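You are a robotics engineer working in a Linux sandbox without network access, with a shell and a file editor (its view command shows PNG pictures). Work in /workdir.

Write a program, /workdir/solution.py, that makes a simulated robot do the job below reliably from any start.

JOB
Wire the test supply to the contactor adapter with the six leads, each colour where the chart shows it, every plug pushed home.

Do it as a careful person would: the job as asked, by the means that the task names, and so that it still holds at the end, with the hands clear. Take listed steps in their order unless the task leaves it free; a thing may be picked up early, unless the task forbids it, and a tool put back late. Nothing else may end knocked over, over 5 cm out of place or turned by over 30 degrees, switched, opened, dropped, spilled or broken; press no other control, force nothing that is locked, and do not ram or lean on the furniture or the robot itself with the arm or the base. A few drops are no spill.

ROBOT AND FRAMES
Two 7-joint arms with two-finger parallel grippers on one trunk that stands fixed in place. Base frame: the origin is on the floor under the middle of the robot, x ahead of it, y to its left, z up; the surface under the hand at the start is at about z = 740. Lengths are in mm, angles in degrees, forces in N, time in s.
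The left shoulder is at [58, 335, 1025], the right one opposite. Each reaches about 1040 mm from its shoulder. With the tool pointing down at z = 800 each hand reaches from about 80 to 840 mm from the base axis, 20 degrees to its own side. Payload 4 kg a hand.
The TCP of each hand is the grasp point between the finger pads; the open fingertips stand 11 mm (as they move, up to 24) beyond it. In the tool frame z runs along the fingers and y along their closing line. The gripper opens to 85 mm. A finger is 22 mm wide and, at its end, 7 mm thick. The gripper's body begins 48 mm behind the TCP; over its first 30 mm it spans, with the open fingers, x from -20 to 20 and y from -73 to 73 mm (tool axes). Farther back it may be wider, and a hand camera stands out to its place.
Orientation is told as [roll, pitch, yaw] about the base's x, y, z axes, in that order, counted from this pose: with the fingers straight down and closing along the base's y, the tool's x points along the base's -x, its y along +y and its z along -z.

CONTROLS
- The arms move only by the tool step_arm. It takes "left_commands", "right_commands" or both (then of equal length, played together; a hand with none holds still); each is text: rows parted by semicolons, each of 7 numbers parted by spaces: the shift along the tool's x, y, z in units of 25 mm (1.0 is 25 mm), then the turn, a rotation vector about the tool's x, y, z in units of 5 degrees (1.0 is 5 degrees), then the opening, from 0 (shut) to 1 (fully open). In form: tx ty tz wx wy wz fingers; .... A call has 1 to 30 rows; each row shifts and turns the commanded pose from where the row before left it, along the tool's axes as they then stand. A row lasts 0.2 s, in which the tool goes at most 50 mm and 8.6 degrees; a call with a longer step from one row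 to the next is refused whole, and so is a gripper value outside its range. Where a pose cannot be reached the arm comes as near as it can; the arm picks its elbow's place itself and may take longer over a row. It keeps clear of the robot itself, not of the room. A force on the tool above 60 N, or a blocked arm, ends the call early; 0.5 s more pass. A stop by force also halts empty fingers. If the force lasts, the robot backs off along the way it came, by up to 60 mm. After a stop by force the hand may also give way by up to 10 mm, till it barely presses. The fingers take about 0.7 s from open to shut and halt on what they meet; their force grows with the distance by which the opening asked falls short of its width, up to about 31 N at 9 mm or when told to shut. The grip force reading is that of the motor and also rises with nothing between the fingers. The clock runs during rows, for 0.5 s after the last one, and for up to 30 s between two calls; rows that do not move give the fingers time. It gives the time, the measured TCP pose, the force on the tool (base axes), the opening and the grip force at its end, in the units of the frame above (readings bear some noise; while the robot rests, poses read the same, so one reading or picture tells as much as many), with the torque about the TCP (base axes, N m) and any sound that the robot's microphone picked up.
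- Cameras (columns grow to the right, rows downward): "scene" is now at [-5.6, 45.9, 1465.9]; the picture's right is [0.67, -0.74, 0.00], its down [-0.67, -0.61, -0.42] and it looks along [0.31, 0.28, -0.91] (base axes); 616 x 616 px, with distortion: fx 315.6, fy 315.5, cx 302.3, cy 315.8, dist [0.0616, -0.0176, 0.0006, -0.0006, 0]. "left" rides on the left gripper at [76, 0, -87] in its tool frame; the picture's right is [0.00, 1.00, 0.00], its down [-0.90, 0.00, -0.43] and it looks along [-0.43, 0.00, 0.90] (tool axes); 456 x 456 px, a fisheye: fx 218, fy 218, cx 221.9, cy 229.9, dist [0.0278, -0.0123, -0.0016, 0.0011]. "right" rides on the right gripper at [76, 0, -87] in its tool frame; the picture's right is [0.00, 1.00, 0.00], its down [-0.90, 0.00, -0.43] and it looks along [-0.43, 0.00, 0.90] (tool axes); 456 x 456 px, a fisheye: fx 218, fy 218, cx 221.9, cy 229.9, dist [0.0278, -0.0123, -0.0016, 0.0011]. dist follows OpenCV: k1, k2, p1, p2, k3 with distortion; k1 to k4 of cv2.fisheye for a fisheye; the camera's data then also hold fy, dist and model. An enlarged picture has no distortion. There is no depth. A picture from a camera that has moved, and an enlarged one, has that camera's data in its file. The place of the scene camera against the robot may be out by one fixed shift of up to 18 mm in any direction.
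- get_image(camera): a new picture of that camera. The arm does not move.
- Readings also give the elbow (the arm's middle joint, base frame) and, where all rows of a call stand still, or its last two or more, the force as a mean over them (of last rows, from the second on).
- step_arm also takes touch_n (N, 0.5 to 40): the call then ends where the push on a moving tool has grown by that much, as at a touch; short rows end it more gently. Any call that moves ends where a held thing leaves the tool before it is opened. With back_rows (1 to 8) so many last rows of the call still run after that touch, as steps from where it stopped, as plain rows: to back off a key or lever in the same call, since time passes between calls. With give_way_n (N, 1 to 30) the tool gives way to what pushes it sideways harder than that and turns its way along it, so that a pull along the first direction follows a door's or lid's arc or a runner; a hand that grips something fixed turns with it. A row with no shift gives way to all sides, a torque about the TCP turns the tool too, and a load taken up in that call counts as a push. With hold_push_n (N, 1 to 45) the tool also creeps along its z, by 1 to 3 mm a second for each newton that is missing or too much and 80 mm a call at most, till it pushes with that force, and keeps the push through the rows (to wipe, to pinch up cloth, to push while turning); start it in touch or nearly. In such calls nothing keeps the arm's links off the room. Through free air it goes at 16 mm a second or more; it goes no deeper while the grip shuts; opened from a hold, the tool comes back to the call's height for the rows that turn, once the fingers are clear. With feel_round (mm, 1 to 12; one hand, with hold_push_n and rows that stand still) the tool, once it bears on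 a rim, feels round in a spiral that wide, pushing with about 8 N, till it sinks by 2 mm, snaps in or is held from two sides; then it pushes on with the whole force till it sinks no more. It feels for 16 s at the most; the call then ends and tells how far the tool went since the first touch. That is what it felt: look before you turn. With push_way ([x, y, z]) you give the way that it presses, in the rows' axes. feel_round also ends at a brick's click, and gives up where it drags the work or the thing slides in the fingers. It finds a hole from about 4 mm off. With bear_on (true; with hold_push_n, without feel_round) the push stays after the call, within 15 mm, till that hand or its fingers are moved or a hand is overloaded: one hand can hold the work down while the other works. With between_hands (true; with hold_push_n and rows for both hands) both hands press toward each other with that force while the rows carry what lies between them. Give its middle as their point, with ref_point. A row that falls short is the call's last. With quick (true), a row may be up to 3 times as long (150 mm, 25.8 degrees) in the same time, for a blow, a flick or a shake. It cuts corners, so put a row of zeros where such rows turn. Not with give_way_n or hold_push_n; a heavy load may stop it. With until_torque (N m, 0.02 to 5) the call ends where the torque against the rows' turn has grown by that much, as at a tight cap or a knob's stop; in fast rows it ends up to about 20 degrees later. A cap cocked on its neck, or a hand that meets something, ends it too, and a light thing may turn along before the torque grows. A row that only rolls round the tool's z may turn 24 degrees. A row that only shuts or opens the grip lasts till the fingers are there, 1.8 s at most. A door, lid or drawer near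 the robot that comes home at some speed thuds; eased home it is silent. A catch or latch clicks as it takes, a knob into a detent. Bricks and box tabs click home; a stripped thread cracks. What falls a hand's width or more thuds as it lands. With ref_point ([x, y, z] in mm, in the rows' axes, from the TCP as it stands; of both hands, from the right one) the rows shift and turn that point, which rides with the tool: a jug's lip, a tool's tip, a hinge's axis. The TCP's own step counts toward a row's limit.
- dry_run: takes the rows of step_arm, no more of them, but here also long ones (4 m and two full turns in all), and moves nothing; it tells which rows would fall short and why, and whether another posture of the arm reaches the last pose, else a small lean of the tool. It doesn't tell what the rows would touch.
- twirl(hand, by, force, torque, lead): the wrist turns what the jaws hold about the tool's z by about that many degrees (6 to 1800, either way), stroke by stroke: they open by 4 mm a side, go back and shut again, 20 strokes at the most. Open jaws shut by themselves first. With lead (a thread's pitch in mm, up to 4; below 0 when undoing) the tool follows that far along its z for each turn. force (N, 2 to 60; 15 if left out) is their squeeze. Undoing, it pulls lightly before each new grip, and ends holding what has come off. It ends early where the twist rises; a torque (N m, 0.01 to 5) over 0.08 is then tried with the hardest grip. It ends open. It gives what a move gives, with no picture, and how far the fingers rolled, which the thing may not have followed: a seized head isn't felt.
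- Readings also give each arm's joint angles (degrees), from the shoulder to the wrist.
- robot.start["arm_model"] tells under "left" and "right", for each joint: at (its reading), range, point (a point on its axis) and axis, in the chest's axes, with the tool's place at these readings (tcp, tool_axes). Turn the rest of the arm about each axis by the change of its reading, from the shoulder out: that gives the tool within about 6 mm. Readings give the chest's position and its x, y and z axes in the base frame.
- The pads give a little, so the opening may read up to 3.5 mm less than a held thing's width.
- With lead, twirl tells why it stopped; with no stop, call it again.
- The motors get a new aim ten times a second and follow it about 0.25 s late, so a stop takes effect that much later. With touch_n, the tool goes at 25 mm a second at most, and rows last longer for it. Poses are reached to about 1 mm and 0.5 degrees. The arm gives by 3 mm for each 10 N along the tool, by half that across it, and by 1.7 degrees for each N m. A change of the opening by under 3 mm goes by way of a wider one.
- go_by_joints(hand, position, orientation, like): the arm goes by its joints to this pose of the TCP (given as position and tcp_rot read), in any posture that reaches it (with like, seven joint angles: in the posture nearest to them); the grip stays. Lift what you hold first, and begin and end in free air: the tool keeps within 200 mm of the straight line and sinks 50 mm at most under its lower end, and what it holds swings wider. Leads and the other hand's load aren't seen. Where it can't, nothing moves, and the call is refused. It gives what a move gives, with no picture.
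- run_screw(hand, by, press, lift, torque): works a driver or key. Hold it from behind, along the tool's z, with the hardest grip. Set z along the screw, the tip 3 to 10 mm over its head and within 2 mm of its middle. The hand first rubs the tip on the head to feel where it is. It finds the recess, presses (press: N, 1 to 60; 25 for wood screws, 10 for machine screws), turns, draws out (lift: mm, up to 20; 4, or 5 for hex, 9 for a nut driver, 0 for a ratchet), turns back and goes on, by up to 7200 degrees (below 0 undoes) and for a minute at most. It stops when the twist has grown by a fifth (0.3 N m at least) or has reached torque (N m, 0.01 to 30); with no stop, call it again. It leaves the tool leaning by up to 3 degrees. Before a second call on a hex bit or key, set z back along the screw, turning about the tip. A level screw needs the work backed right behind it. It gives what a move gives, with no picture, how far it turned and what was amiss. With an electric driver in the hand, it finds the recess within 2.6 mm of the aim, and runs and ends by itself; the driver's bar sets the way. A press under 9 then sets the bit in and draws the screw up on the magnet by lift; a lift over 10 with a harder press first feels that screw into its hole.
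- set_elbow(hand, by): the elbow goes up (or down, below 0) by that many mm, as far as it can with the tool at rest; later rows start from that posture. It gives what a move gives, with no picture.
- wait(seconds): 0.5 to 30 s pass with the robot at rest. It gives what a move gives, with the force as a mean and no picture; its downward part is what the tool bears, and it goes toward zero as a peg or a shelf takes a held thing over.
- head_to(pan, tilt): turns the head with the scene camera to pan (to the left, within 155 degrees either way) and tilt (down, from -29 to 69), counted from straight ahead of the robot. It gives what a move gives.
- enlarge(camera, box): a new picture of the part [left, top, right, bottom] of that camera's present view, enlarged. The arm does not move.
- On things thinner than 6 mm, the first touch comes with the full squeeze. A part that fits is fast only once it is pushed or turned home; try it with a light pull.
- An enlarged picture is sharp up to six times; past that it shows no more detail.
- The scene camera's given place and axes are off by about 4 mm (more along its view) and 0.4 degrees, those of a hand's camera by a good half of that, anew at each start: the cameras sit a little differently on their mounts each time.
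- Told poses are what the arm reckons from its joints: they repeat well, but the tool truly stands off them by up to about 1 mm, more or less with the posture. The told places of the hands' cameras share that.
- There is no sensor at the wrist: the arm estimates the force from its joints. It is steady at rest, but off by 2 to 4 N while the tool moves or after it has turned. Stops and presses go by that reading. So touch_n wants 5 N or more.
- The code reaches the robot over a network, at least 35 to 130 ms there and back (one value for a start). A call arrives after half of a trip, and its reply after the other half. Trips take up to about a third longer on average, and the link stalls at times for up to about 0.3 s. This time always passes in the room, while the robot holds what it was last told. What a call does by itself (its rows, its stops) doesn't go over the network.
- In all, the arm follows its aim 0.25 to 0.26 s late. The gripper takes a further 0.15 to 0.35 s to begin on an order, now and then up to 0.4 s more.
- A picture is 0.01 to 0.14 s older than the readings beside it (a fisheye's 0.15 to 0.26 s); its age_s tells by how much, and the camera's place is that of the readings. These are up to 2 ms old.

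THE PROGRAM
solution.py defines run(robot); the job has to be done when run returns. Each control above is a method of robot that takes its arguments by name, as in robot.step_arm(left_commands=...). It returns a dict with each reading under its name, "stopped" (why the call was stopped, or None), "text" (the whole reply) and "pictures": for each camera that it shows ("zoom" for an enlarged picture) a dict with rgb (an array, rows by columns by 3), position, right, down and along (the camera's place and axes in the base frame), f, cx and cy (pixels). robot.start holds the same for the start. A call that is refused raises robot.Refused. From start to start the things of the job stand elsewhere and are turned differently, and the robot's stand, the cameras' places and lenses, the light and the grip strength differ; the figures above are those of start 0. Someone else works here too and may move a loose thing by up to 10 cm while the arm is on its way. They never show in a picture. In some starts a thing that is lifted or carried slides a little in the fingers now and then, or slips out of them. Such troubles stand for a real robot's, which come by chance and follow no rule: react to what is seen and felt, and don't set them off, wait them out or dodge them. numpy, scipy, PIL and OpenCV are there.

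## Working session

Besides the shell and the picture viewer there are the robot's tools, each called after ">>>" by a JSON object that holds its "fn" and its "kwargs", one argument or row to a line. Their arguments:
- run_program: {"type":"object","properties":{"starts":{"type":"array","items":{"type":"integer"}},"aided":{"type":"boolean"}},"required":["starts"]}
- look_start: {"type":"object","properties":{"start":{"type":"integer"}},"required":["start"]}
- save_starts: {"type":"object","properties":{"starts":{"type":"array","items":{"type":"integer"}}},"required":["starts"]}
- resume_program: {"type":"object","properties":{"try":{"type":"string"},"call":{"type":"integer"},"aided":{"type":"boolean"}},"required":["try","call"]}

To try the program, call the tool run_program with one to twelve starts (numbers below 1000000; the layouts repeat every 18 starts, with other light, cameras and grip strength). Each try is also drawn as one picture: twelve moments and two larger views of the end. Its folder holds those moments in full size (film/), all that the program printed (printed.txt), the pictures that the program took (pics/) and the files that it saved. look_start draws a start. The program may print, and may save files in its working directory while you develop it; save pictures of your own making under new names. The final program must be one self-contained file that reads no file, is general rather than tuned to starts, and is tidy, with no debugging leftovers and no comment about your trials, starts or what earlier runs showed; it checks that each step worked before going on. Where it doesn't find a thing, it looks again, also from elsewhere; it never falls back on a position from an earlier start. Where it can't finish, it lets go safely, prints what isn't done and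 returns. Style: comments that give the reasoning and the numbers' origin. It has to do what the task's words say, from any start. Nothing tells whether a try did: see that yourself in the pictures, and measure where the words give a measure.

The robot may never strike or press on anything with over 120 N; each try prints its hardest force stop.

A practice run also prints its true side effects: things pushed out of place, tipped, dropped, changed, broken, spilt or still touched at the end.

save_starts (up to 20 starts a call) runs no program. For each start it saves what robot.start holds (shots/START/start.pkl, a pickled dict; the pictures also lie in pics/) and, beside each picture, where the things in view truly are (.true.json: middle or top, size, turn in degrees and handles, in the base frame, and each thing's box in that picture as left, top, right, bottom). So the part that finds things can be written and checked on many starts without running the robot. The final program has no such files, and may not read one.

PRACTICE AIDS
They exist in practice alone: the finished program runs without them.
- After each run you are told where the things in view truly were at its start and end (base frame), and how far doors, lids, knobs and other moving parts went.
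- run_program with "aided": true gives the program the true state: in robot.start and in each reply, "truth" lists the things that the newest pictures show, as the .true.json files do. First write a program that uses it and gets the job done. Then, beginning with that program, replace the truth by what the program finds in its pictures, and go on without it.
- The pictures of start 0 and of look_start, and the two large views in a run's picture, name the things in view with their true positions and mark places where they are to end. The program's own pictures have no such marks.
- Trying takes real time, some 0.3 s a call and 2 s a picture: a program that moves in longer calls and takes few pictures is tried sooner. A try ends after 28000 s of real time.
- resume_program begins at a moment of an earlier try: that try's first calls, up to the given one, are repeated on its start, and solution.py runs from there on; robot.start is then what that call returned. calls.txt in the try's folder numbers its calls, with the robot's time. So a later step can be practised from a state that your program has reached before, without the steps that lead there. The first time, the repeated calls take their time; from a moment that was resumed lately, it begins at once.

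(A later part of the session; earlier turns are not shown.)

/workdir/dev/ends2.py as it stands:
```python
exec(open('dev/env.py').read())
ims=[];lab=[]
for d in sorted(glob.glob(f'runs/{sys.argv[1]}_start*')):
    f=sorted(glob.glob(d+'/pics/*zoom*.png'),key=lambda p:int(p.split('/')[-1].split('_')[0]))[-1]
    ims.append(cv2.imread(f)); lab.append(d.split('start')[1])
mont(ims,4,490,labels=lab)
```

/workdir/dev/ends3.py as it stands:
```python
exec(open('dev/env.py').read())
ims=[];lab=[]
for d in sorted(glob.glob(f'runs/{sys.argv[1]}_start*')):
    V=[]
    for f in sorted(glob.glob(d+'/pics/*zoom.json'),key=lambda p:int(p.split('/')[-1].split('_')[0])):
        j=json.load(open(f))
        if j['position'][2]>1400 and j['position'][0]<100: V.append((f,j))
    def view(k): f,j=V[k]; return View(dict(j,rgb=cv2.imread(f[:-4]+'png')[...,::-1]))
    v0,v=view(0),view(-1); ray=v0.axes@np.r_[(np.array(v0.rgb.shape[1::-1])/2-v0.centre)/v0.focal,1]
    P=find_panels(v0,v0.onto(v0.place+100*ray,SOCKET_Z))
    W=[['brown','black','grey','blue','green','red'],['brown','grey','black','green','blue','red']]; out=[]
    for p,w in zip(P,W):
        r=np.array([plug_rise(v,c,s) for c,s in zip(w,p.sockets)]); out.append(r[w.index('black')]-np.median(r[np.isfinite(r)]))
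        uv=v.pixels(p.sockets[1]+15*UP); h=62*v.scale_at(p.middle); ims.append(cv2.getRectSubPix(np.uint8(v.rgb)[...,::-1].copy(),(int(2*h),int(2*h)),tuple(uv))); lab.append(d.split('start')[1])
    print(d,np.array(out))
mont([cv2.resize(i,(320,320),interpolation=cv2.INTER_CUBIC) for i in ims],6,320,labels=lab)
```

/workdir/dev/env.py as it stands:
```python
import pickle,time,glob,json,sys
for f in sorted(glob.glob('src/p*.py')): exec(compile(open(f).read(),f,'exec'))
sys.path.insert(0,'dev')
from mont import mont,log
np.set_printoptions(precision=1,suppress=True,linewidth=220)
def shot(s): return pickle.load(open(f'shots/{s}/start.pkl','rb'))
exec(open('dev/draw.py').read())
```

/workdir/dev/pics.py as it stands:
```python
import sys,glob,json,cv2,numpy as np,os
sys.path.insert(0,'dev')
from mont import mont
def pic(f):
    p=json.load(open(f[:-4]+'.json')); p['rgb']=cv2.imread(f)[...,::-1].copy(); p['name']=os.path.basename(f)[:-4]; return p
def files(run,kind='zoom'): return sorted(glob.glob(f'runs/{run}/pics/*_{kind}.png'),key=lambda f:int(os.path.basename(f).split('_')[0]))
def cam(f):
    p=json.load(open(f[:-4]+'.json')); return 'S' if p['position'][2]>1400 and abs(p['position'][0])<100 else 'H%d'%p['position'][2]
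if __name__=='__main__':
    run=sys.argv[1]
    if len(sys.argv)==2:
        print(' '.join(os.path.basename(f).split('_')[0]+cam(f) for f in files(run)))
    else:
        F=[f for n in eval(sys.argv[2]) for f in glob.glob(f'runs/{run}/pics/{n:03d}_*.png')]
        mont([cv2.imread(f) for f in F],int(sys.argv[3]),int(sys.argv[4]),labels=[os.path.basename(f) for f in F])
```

>>> {"fn": "run_program", "kwargs": {
  "starts": [229649,220553,665120,715398,129683,346889,262063,311197,922780,345216,207718,144385],
  "aided": false
}}

```text
start 229649: the program ran to its end; ended at 952 s after 426 calls; force stops 0; side effects: none; picture: runs/050_start229649/film.png
truly, at the start (base frame, mm): red lead middle [647.0, 160.0, 743.0]; red plug middle [738.0, 99.0, 746.0], turned -136.0 degrees; red plug middle [707.0, 68.0, 746.0], turned -136.0 degrees; grey lead middle [580.0, 127.0, 743.0]; grey plug middle [670.0, 65.0, 746.0], turned -136.0 degrees; grey plug middle [638.0, 34.0, 746.0], turned -136.0 degrees; green lead middle [531.0, 36.0, 743.0]; green plug middle [619.0, -29.0, 746.0], turned -138.0 degrees; green plug middle [586.0, -58.0, 746.0], turned -138.0 degrees; brown lead middle [456.0, 1.0, 743.0]; brown plug middle [526.0, -83.0, 746.0], turned -152.0 degrees; brown plug middle [487.0, -104.0, 746.0], turned -152.0 degrees; blue lead middle [374.0, -138.0, 743.0]; blue plug middle [477.0, -176.0, 746.0], turned -122.0 degrees; blue plug middle [453.0, -214.0, 746.0], turned -122.0 degrees; black lead middle [315.0, -207.0, 743.0]
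truly, at the end (base frame, mm): red lead middle [636.0, -214.0, 851.0]; red plug middle [650.0, -118.0, 800.0], turned -108.0 degrees; red plug middle [544.0, -239.0, 800.0], turned 175.0 degrees; grey lead middle [679.0, -222.0, 828.0]; grey plug middle [609.0, -247.0, 800.0], turned 156.0 degrees; grey plug middle [683.0, -155.0, 800.0], turned -114.0 degrees; green lead middle [690.0, -166.0, 854.0]; green plug middle [681.0, -90.0, 800.0], turned -109.0 degrees; green plug middle [605.0, -181.0, 800.0], turned -172.0 degrees; brown lead middle [711.0, -193.0, 880.0]; brown plug middle [746.0, -99.0, 800.0], turned -109.0 degrees; brown plug middle [639.0, -218.0, 800.0], turned 174.0 degrees; blue lead middle [651.0, -154.0, 886.0]; blue plug middle [712.0, -62.0, 800.0], turned -111.0 degrees; blue plug middle [575.0, -211.0, 800.0], turned 177.0 degrees; black lead middle [679.0, -232.0, 861.0]
All twelve plugs snapped home and stand where the chart shows them.

start 220553: the program ran to its end; ended at 920 s after 427 calls; force stops 0; side effects: none; picture: runs/050_start220553/film.png
truly, at the start (base frame, mm): red lead middle [589.0, 137.0, 743.0]; red plug middle [681.0, 78.0, 746.0], turned -134.0 degrees; red plug middle [651.0, 47.0, 746.0], turned -134.0 degrees; grey lead middle [655.0, 78.0, 744.0]; grey plug middle [736.0, 6.0, 746.0], turned -144.0 degrees; grey plug middle [700.0, -19.0, 746.0], turned -144.0 degrees; green lead middle [547.0, -38.0, 743.0]; green plug middle [646.0, -84.0, 746.0], turned -126.0 degrees; green plug middle [620.0, -120.0, 746.0], turned -126.0 degrees; brown lead middle [491.0, -65.0, 743.0]; brown plug middle [581.0, -127.0, 746.0], turned -136.0 degrees; brown plug middle [550.0, -158.0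, 746.0], turned -136.0 degrees; blue lead middle [384.0, -132.0, 743.0]; blue plug middle [483.0, -179.0, 746.0], turned -127.0 degrees; blue plug middle [456.0, -214.0, 746.0], turned -127.0 degrees; black lead middle [337.0, -246.0, 743.0]
truly, at the end (base frame, mm): red lead middle [671.0, -254.0, 855.0]; red plug middle [695.0, -164.0, 800.0], turned -104.0 degrees; red plug middle [576.0, -265.0, 800.0], turned 173.0 degrees; grey lead middle [716.0, -257.0, 824.0]; grey plug middle [641.0, -271.0, 800.0], turned 157.0 degrees; grey plug middle [730.0, -199.0, 800.0], turned -130.0 degrees; green lead middle [717.0, -204.0, 871.0]; green plug middle [725.0, -134.0, 800.0], turned -104.0 degrees; green plug middle [635.0, -206.0, 800.0], turned -169.0 degrees; brown lead middle [745.0, -225.0, 882.0]; brown plug middle [790.0, -140.0, 800.0], turned -99.0 degrees; brown plug middle [671.0, -242.0, 800.0], turned 173.0 degrees; blue lead middle [692.0, -194.0, 882.0]; blue plug middle [754.0, -104.0, 800.0], turned -107.0 degrees; blue plug middle [606.0, -236.0, 800.0], turned 176.0 degrees; black lead middle [699.0, -260.0, 880.0]
All twelve plugs snapped home and stand where the chart shows them.

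start 665120: the program ran to its end; ended at 947 s after 442 calls; force stops 0; side effects: none; picture: runs/050_start665120/film.png
truly, at the start (base frame, mm): red lead middle [703.0, 245.0, 743.0]; red plug middle [779.0, 166.0, 746.0], turned -148.0 degrees; red plug middle [742.0, 143.0, 746.0], turned -148.0 degrees; grey lead middle [564.0, 126.0, 743.0]; grey plug middle [671.0, 103.0, 746.0], turned -114.0 degrees; grey plug middle [654.0, 63.0, 746.0], turned -114.0 degrees; green lead middle [545.0, 51.0, 743.0]; green plug middle [639.0, -6.0, 746.0], turned -133.0 degrees; green plug middle [609.0, -38.0, 746.0], turned -133.0 degrees; brown lead middle [462.0, 2.0, 743.0]; brown plug middle [554.0, -58.0, 746.0], turned -134.0 degrees; brown plug middle [523.0, -89.0, 746.0], turned -134.0 degrees; blue lead middle [400.0, -52.0, 743.0]; blue plug middle [486.0, -120.0, 746.0], turned -139.0 degrees; blue plug middle [453.0, -148.0, 746.0], turned -139.0 degrees; black lead middle [388.0, -142.0, 743.0]
truly, at the end (base frame, mm): red lead middle [671.0, -166.0, 824.0]; red plug middle [588.0, -200.0, 800.0], turned 153.0 degrees; red plug middle [694.0, -88.0, 800.0], turned -130.0 degrees; grey lead middle [739.0, -195.0, 859.0]; grey plug middle [731.0, -121.0, 800.0], turned -85.0 degrees; grey plug middle [653.0, -206.0, 800.0], turned 177.0 degrees; green lead middle [728.0, -130.0, 861.0]; green plug middle [722.0, -57.0, 800.0], turned -103.0 degrees; green plug middle [647.0, -141.0, 800.0], turned -171.0 degrees; brown lead middle [752.0, -151.0, 881.0]; brown plug middle [787.0, -58.0, 801.0], turned -103.0 degrees; brown plug middle [682.0, -176.0, 800.0], turned 175.0 degrees; blue lead middle [705.0, -129.0, 876.0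]; blue plug middle [749.0, -25.0, 800.0], turned -111.0 degrees; blue plug middle [618.0, -171.0, 800.0], turned 177.0 degrees; black lead middle [729.0, -194.0, 847.0]
All twelve plugs snapped home and stand where the chart shows them.

start 715398: the program ran to its end; ended at 956 s after 433 calls; force stops 0; side effects: none; picture: runs/050_start715398/film.png
truly, at the start (base frame, mm): red lead middle [760.0, 247.0, 743.0]; red plug middle [832.0, 164.0, 746.0], turned -151.0 degrees; red plug middle [793.0, 143.0, 746.0], turned -151.0 degrees; grey lead middle [582.0, 184.0, 743.0]; grey plug middle [680.0, 135.0, 746.0], turned -128.0 degrees; grey plug middle [653.0, 101.0, 746.0], turned -128.0 degrees; green lead middle [544.0, 91.0, 743.0]; green plug middle [633.0, 27.0, 746.0], turned -138.0 degrees; green plug middle [600.0, -3.0, 746.0], turned -138.0 degrees; brown lead middle [466.0, 52.0, 743.0]; brown plug middle [537.0, -31.0, 746.0], turned -151.0 degrees; brown plug middle [499.0, -53.0, 746.0], turned -151.0 degrees; blue lead middle [401.0, -57.0, 743.0]; blue plug middle [486.0, -126.0, 746.0], turned -140.0 degrees; blue plug middle [452.0, -154.0, 746.0], turned -140.0 degrees; black lead middle [304.0, -162.0, 743.0]
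truly, at the end (base frame, mm): red lead middle [635.0, -118.0, 832.0]; red plug middle [552.0, -165.0, 800.0], turned 141.0 degrees; red plug middle [660.0, -57.0, 800.0], turned -128.0 degrees; grey lead middle [701.0, -163.0, 866.0]; grey plug middle [695.0, -93.0, 800.0], turned -85.0 degrees; grey plug middle [617.0, -171.0, 800.0], turned 176.0 degrees; green lead middle [695.0, -96.0, 865.0]; green plug middle [690.0, -28.0, 800.0], turned -106.0 degrees; green plug middle [612.0, -106.0, 800.0], turned -170.0 degrees; brown lead middle [719.0, -123.0, 880.0]; brown plug middle [755.0, -33.0, 800.0], turned -108.0 degrees; brown plug middle [647.0, -141.0, 800.0], turned 176.0 degrees; blue lead middle [661.0, -86.0, 886.0]; blue plug middle [719.0, 2.0, 800.0], turned -106.0 degrees; blue plug middle [582.0, -135.0, 800.0], turned 179.0 degrees; black lead middle [681.0, -168.0, 863.0]
All twelve plugs snapped home and stand where the chart shows them.

start 129683: the program ran to its end; ended at 1075 s after 458 calls; force stops 0; side effects: none; picture: runs/050_start129683/film.png
truly, at the start (base frame, mm): red lead middle [390.0, 205.0, 743.0]; red plug middle [471.0, 278.0, 746.0], turned -60.0 degrees; red plug middle [493.0, 240.0, 746.0], turned -60.0 degrees; grey lead middle [344.0, 124.0, 745.0]; grey plug middle [442.0, 155.0, 747.0], turned 112.0 degrees; grey plug middle [452.0, 119.0, 746.0], turned 84.0 degrees; green lead middle [407.0, 50.0, 743.0]; green plug middle [516.0, 56.0, 746.0], turned -97.0 degrees; green plug middle [510.0, 13.0, 746.0], turned -99.0 degrees; brown lead middle [388.0, -65.0, 743.0]; brown plug middle [492.0, -28.0, 746.0], turned -82.0 degrees; brown plug middle [498.0, -72.0, 746.0], turned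 -82.0 degrees; blue lead middle [388.0, -175.0, 744.0]; blue plug middle [486.0, -125.0, 746.0], turned -75.0 degrees; blue plug middle [497.0, -168.0, 746.0], turned -74.0 degrees; black lead middle [415.0, -228.0, 744.0]
truly, at the end (base frame, mm): red lead middle [654.0, -41.0, 862.0]; red plug middle [593.0, 23.0, 800.0], turned -43.0 degrees; red plug middle [607.0, -126.0, 800.0], turned -119.0 degrees; grey lead middle [695.0, -17.0, 834.0]; grey plug middle [642.0, 22.0, 800.0], turned 71.0 degrees; grey plug middle [657.0, -84.0, 800.0], turned -27.0 degrees; green lead middle [656.0, 24.0, 857.0]; green plug middle [593.0, 65.0, 800.0], turned -53.0 degrees; green plug middle [607.0, -42.0, 800.0], turned -113.0 degrees; brown lead middle [701.0, 27.0, 863.0]; brown plug middle [643.0, 106.0, 800.0], turned -58.0 degrees; brown plug middle [657.0, -42.0, 800.0], turned -134.0 degrees; blue lead middle [645.0, 8.0, 864.0]; blue plug middle [593.0, 107.0, 800.0], turned -66.0 degrees; blue plug middle [607.0, -84.0, 800.0], turned -125.0 degrees; black lead middle [698.0, -31.0, 845.0]
All twelve plugs snapped home and stand where the chart shows them.

start 346889: the program ran to its end; ended at 1013 s after 440 calls; force stops 0; side effects: none; picture: runs/050_start346889/film.png
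truly, at the start (base frame, mm): red lead middle [390.0, 205.0, 743.0]; red plug middle [471.0, 279.0, 746.0], turned -60.0 degrees; red plug middle [493.0, 241.0, 746.0], turned -60.0 degrees; grey lead middle [344.0, 124.0, 745.0]; grey plug middle [442.0, 156.0, 747.0], turned 112.0 degrees; grey plug middle [452.0, 119.0, 746.0], turned 84.0 degrees; green lead middle [407.0, 50.0, 743.0]; green plug middle [516.0, 56.0, 746.0], turned -97.0 degrees; green plug middle [510.0, 13.0, 746.0], turned -99.0 degrees; brown lead middle [388.0, -65.0, 743.0]; brown plug middle [492.0, -28.0, 746.0], turned -82.0 degrees; brown plug middle [498.0, -72.0, 746.0], turned -82.0 degrees; blue lead middle [388.0, -175.0, 744.0]; blue plug middle [486.0, -125.0, 746.0], turned -75.0 degrees; blue plug middle [497.0, -168.0, 746.0], turned -74.0 degrees; black lead middle [415.0, -228.0, 744.0]
truly, at the end (base frame, mm): red lead middle [653.0, -42.0, 864.0]; red plug middle [592.0, 23.0, 800.0], turned -41.0 degrees; red plug middle [607.0, -126.0, 800.0], turned -134.0 degrees; grey lead middle [695.0, -18.0, 833.0]; grey plug middle [642.0, 23.0, 800.0], turned 75.0 degrees; grey plug middle [657.0, -84.0, 800.0], turned -47.0 degrees; green lead middle [656.0, 25.0, 858.0]; green plug middle [593.0, 65.0, 800.0], turned -57.0 degrees; green plug middle [607.0, -42.0, 800.0], turned -127.0 degrees; brown lead middle [699.0, 27.0, 865.0]; brown plug middle [643.0, 107.0, 800.0], turned -69.0 degrees; brown plug middle [657.0, -42.0, 800.0], turned -139.0 degrees; blue lead middle [586.0, 12.0, 820.0]; blue plug middle [607.0, -84.0, 800.0], turned -100.0 degrees; blue plug middle [593.0, 107.0, 800.0], turned -52.0 degrees; black lead middle [700.0, -24.0, 844.0]
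All twelve plugs snapped home and stand where the chart shows them.

start 262063: the program ran to its end; ended at 922 s after 427 calls; force stops 0; side effects: none; picture: runs/050_start262063/film.png
truly, at the start (base frame, mm): red lead middle [727.0, 388.0, 743.0]; red plug middle [776.0, 290.0, 746.0], turned -165.0 degrees; red plug middle [734.0, 279.0, 746.0], turned -165.0 degrees; grey lead middle [626.0, 335.0, 743.0]; grey plug middle [675.0, 237.0, 746.0], turned -165.0 degrees; grey plug middle [633.0, 226.0, 746.0], turned -165.0 degrees; green lead middle [576.0, 209.0, 743.0]; green plug middle [667.0, 148.0, 746.0], turned -135.0 degrees; green plug middle [636.0, 117.0, 746.0], turned -135.0 degrees; brown lead middle [456.0, 166.0, 743.0]; brown plug middle [546.0, 103.0, 746.0], turned -137.0 degrees; brown plug middle [513.0, 73.0, 746.0], turned -137.0 degrees; blue lead middle [402.0, 79.0, 743.0]; blue plug middle [495.0, 20.0, 746.0], turned -134.0 degrees; blue plug middle [464.0, -11.0, 746.0], turned -134.0 degrees; black lead middle [335.0, 27.0, 743.0]
truly, at the end (base frame, mm): red lead middle [658.0, 0.0, 828.0]; red plug middle [576.0, -54.0, 800.0], turned 150.0 degrees; red plug middle [686.0, 58.0, 800.0], turned -119.0 degrees; grey lead middle [727.0, -51.0, 862.0]; grey plug middle [719.0, 21.0, 800.0], turned -72.0 degrees; grey plug middle [642.0, -56.0, 800.0], turned 172.0 degrees; green lead middle [719.0, 15.0, 864.0]; green plug middle [717.0, 86.0, 800.0], turned -99.0 degrees; green plug middle [633.0, 8.0, 800.0], turned -176.0 degrees; brown lead middle [744.0, -13.0, 876.0]; brown plug middle [781.0, 78.0, 800.0], turned -104.0 degrees; brown plug middle [670.0, -25.0, 800.0], turned 175.0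 degrees; blue lead middle [686.0, 24.0, 885.0]; blue plug middle [748.0, 115.0, 800.0], turned -104.0 degrees; blue plug middle [605.0, -23.0, 800.0], turned -176.0 degrees; black lead middle [716.0, -52.0, 855.0]
All twelve plugs snapped home and stand where the chart shows them.

start 311197: the program ran to its end; ended at 994 s after 435 calls; force stops 0; side effects: none; picture: runs/050_start311197/film.png
truly, at the start (base frame, mm): red lead middle [453.0, 309.0, 743.0]; red plug middle [562.0, 309.0, 746.0], turned -102.0 degrees; red plug middle [553.0, 265.0, 746.0], turned -102.0 degrees; grey lead middle [362.0, 140.0, 743.0]; grey plug middle [469.0, 161.0, 746.0], turned -91.0 degrees; grey plug middle [469.0, 117.0, 746.0], turned -91.0 degrees; green lead middle [408.0, 0.0, 744.0]; green plug middle [509.0, 43.0, 746.0], turned -77.0 degrees; green plug middle [517.0, 0.0, 746.0], turned -77.0 degrees; brown lead middle [400.0, -44.0, 744.0]; brown plug middle [505.0, -45.0, 746.0], turned -105.0 degrees; brown plug middle [506.0, -80.0, 746.0], turned -100.0 degrees; blue lead middle [418.0, -133.0, 755.0]; blue plug middle [528.0, -131.0, 746.0], turned 77.0 degrees; blue plug middle [513.0, -171.0, 746.0], turned 5.0 degrees; black lead middle [422.0, -224.0, 743.0]
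truly, at the end (base frame, mm): red lead middle [661.0, -46.0, 860.0]; red plug middle [607.0, 26.0, 800.0], turned -46.0 degrees; red plug middle [607.0, -126.0, 800.0], turned -116.0 degrees; grey lead middle [712.0, -19.0, 863.0]; grey plug middle [657.0, 26.0, 800.0], turned -46.0 degrees; grey plug middle [657.0, -84.0, 800.0], turned -124.0 degrees; green lead middle [626.0, 36.0, 820.0]; green plug middle [607.0, 68.0, 800.0], turned 82.0 degrees; green plug middle [607.0, -42.0, 800.0], turned 52.0 degrees; brown lead middle [709.0, 27.0, 862.0]; brown plug middle [657.0, 110.0, 800.0], turned -97.0 degrees; brown plug middle [657.0, -42.0, 800.0], turned -94.0 degrees; blue lead middle [582.0, 8.0, 823.0]; blue plug middle [607.0, -84.0, 800.0], turned -37.0 degrees; blue plug middle [607.0, 110.0, 800.0], turned -133.0 degrees; black lead middle [702.0, -36.0, 860.0]
All twelve plugs snapped home and stand where the chart shows them.

start 922780: the program ran to its end; ended at 914 s after 409 calls; force stops 0; side effects: none; picture: runs/050_start922780/film.png
truly, at the start (base frame, mm): red lead middle [626.0, 280.0, 743.0]; red plug middle [718.0, 220.0, 746.0], turned -135.0 degrees; red plug middle [687.0, 189.0, 746.0], turned -135.0 degrees; grey lead middle [533.0, 207.0, 743.0]; grey plug middle [629.0, 155.0, 746.0], turned -130.0 degrees; grey plug middle [601.0, 121.0, 746.0], turned -130.0 degrees; green lead middle [493.0, 99.0, 743.0]; green plug middle [588.0, 44.0, 746.0], turned -132.0 degrees; green plug middle [558.0, 11.0, 746.0], turned -132.0 degrees; brown lead middle [416.0, 29.0, 743.0]; brown plug middle [519.0, -10.0, 746.0], turned -122.0 degrees; brown plug middle [495.0, -47.0, 746.0], turned -122.0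 degrees; blue lead middle [345.0, -38.0, 744.0]; blue plug middle [447.0, -78.0, 746.0], turned -120.0 degrees; blue plug middle [423.0, -113.0, 746.0], turned -125.0 degrees; black lead middle [327.0, -96.0, 744.0]
truly, at the end (base frame, mm): red lead middle [643.0, -144.0, 861.0]; red plug middle [660.0, -58.0, 800.0], turned -106.0 degrees; red plug middle [546.0, -156.0, 800.0], turned 175.0 degrees; grey lead middle [698.0, -163.0, 861.0]; grey plug middle [695.0, -93.0, 800.0], turned -86.0 degrees; grey plug middle [611.0, -162.0, 800.0], turned 177.0 degrees; green lead middle [691.0, -98.0, 862.0]; green plug middle [690.0, -28.0, 800.0], turned -101.0 degrees; green plug middle [606.0, -97.0, 800.0], turned -169.0 degrees; brown lead middle [723.0, -129.0, 861.0]; brown plug middle [755.0, -33.0, 800.0], turned -104.0 degrees; brown plug middle [641.0, -132.0, 800.0], turned 176.0 degrees; blue lead middle [667.0, -94.0, 876.0]; blue plug middle [719.0, 2.0, 800.0], turned -106.0 degrees; blue plug middle [576.0, -126.0, 800.0], turned -180.0 degrees; black lead middle [678.0, -165.0, 860.0]
All twelve plugs snapped home and stand where the chart shows them.

start 345216: the program ran to its end; ended at 948 s after 444 calls; force stops 0; side effects: none; picture: runs/050_start345216/film.png
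truly, at the start (base frame, mm): red lead middle [604.0, 96.0, 744.0]; red plug middle [708.0, 57.0, 746.0], turned -121.0 degrees; red plug middle [686.0, 27.0, 746.0], turned -121.0 degrees; grey lead middle [542.0, 66.0, 746.0]; grey plug middle [614.0, -10.0, 746.0], turned -150.0 degrees; grey plug middle [583.0, -40.0, 746.0], turned -147.0 degrees; green lead middle [564.0, -23.0, 743.0]; green plug middle [627.0, -113.0, 746.0], turned -157.0 degrees; green plug middle [586.0, -131.0, 746.0], turned -157.0 degrees; brown lead middle [443.0, -68.0, 755.0]; brown plug middle [518.0, -144.0, 746.0], turned -140.0 degrees; brown plug middle [489.0, -164.0, 746.0], turned -122.0 degrees; blue lead middle [414.0, -176.0, 743.0]; blue plug middle [496.0, -248.0, 746.0], turned -139.0 degrees; blue plug middle [461.0, -275.0, 746.0], turned -144.0 degrees; black lead middle [300.0, -269.0, 743.0]
truly, at the end (base frame, mm): red lead middle [643.0, -270.0, 845.0]; red plug middle [660.0, -199.0, 800.0], turned 24.0 degrees; red plug middle [552.0, -306.0, 800.0], turned -5.0 degrees; grey lead middle [702.0, -306.0, 863.0]; grey plug middle [695.0, -234.0, 800.0], turned -86.0 degrees; grey plug middle [617.0, -312.0, 800.0], turned 162.0 degrees; green lead middle [692.0, -240.0, 866.0]; green plug middle [690.0, -169.0, 800.0], turned -105.0 degrees; green plug middle [611.0, -247.0, 800.0], turned -169.0 degrees; brown lead middle [737.0, -268.0, 860.0]; brown plug middle [754.0, -175.0, 801.0], turned 166.0 degrees; brown plug middle [647.0, -282.0, 800.0], turned -50.0 degrees; blue lead middle [657.0, -225.0, 886.0]; blue plug middle [719.0, -139.0, 800.0], turned -109.0 degrees; blue plug middle [582.0, -277.0, 800.0], turned 176.0 degrees; black lead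 middle [680.0, -309.0, 864.0]
All twelve plugs snapped home and stand where the chart shows them.

start 207718: the program ran to its end; ended at 1033 s after 453 calls; force stops 0; side effects: none; picture: runs/050_start207718/film.png
truly, at the start (base frame, mm): red lead middle [306.0, 235.0, 743.0]; red plug middle [403.0, 286.0, 746.0], turned -74.0 degrees; red plug middle [415.0, 244.0, 746.0], turned -74.0 degrees; grey lead middle [250.0, 86.0, 744.0]; grey plug middle [324.0, 166.0, 746.0], turned -55.0 degrees; grey plug middle [352.0, 129.0, 746.0], turned -55.0 degrees; green lead middle [281.0, 79.0, 744.0]; green plug middle [391.0, 80.0, 746.0], turned -101.0 degrees; green plug middle [383.0, 36.0, 746.0], turned -100.0 degrees; brown lead middle [292.0, -78.0, 743.0]; brown plug middle [395.0, -41.0, 746.0], turned -82.0 degrees; brown plug middle [401.0, -84.0, 746.0], turned -82.0 degrees; blue lead middle [291.0, -124.0, 746.0]; blue plug middle [394.0, -112.0, 747.0], turned 104.0 degrees; blue plug middle [391.0, -153.0, 746.0], turned 67.0 degrees; black lead middle [283.0, -212.0, 743.0]
truly, at the end (base frame, mm): red lead middle [561.0, -46.0, 858.0]; red plug middle [507.0, 26.0, 800.0], turned -40.0 degrees; red plug middle [507.0, -126.0, 800.0], turned -118.0 degrees; grey lead middle [613.0, -21.0, 862.0]; grey plug middle [557.0, 26.0, 800.0], turned -45.0 degrees; grey plug middle [557.0, -84.0, 800.0], turned -123.0 degrees; green lead middle [549.0, 41.0, 856.0]; green plug middle [507.0, 68.0, 800.0], turned 71.0 degrees; green plug middle [507.0, -42.0, 800.0], turned -51.0 degrees; brown lead middle [591.0, 47.0, 837.0]; brown plug middle [557.0, -42.0, 800.0], turned -97.0 degrees; brown plug middle [557.0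, 110.0, 800.0], turned -53.0 degrees; blue lead middle [492.0, 16.0, 824.0]; blue plug middle [507.0, 110.0, 800.0], turned 134.0 degrees; blue plug middle [507.0, -84.0, 800.0], turned 102.0 degrees; black lead middle [600.0, -40.0, 858.0]
Setback: the left hand shut to 0.0 mm instead of on a plug.
All twelve plugs snapped home and stand where the chart shows them.

start 144385: the program ran to its end; ended at 928 s after 415 calls; force stops 0; side effects: none; picture: runs/050_start144385/film.png
truly, at the start (base frame, mm): red lead middle [609.0, 176.0, 743.0]; red plug middle [714.0, 147.0, 746.0], turned -117.0 degrees; red plug middle [694.0, 108.0, 746.0], turned -117.0 degrees; grey lead middle [585.0, 97.0, 743.0]; grey plug middle [670.0, 29.0, 746.0], turned -140.0 degrees; grey plug middle [636.0, 1.0, 746.0], turned -140.0 degrees; green lead middle [491.0, 52.0, 743.0]; green plug middle [577.0, -17.0, 746.0], turned -140.0 degrees; green plug middle [543.0, -45.0, 746.0], turned -140.0 degrees; brown lead middle [432.0, -43.0, 743.0]; brown plug middle [528.0, -96.0, 746.0], turned -131.0 degrees; brown plug middle [500.0, -129.0, 746.0], turned -131.0 degrees; blue lead middle [375.0, -114.0, 743.0]; blue plug middle [475.0, -158.0, 746.0], turned -125.0 degrees; blue plug middle [450.0, -194.0, 746.0], turned -125.0 degrees; black lead middle [336.0, -191.0, 743.0]
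truly, at the end (base frame, mm): red lead middle [644.0, -211.0, 850.0]; red plug middle [651.0, -118.0, 800.0], turned -107.0 degrees; red plug middle [552.0, -236.0, 800.0], turned 178.0 degrees; grey lead middle [684.0, -218.0, 825.0]; grey plug middle [617.0, -241.0, 800.0], turned 159.0 degrees; grey plug middle [684.0, -155.0, 800.0], turned -119.0 degrees; green lead middle [696.0, -164.0, 852.0]; green plug middle [682.0, -90.0, 800.0], turned -110.0 degrees; green plug middle [612.0, -176.0, 800.0], turned -167.0 degrees; brown lead middle [713.0, -188.0, 884.0]; brown plug middle [747.0, -99.0, 800.0], turned -108.0 degrees; brown plug middle [647.0, -212.0, 800.0], turned 176.0 degrees; blue lead middle [662.0, -159.0, 882.0]; blue plug middle [713.0, -62.0, 800.0], turned -112.0 degrees; blue plug middle [582.0, -206.0, 800.0], turned 180.0 degrees; black lead middle [686.0, -231.0, 858.0]
All twelve plugs snapped home and stand where the chart shows them.
```

```bash
cd /workdir && cp solution.py keep/solution_050.py && cp -r src keep/src_050 && md5sum solution.py && python3 dev/ends2.py 050 && cp tmp/a.png tmp/ends50.png && python3 dev/ends3.py 050 && cp tmp/a.png tmp/black50.png; python3 dev/pics.py 050_start207718; echo; python3 dev/pics.py 050_start129683
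```

```text
9a8c969d1dfbdaffa384ab4f30b63608  solution.py
runs/050_start129683 [inf 0.2]
runs/050_start144385 [0.8 1.6]
runs/050_start207718 [-0.3 -0.4]
runs/050_start220553 [0.8 0.1]
runs/050_start229649 [3.  1.3]
runs/050_start262063 [0.1 0.9]
runs/050_start311197 [ 1.3 -0.2]
runs/050_start345216 [0.7 0.3]
runs/050_start346889 [-11.5  -0.5]
runs/050_start665120 [1.1 1.5]
runs/050_start715398 [0.  0.2]
runs/050_start922780 [ 1.1 -0.2]
006S 007S 011S 012S 013S 016H981 018H897 038H882 040H872 043H873 055H871 057H875 059H874 062H874 069H1027 071H887 073H857 075H859 077H857 091H1028 094H888 096H857 109S 110S 111S 112S 115H983 117H898 133H880 136H875 138H876 147H872 149H877 151H877 159H888 161H859 174H888 176H857 190S 191S 193H981 195H897 211H882 213H871 215H871 221H870 223H869 225H869 227H868 229H869 231H869 237H889 239H870 252H888 254H856 266S 267S 269H983 271H898 289H880 290H880 293H914 295H913 297H913 302H870 304H884 311H882 313H882 315H882 317H882 319H855 321H856 323H856 328H887 330H857 343H888 345H858 357S 358S 360H982 362H897 377H881 379H877 381H877 387H871 389H871 391H872 393H871 395H871 397H871 402H888 404H868 406H867 419H888 421H857 433S 434S 435S 436S 438H983 440H897 458H880 460H877 462H877 467H870 469H877 471H877 477H888 479H857 491H888 493H858 505S 506S

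007S 008S 012S 013S 014S 017H983 019H898 040H881 042H871 044H871 057H871 059H873 061H872 064H872 070H1026 072H888 074H868 088H1028 090H888 092H858 106S 107S 108S 110S 112H983 114H898 133H880 134H880 136H918 138H917 144H872 146H882 148H881 150H881 153H881 155H851 157H849 163H889 165H866 179H888 181H855 199S 200S 202H982 204H897 221H881 223H873 225H873 231H871 233H876 235H876 237H876 242H887 245H857 259H889 261H858 274S 275S 277H982 279H898 295H881 297H870 299H870 305H870 307H877 309H874 311H875 313H875 315H876 321H888 323H857 337H889 339H859 349S 350S 353H982 355H899 371H882 373H871 375H871 380H870 382H878 384H876 386H876 392H887 394H857 408H890 410H857 425S 426S 427S 428S 431H983 433H898 449H881 451H875 453H875 458H869 460H874 462H874 464H872 466H873 468H873 474H889 476H858 489H889 491H869 505S 506S 509H1043
```

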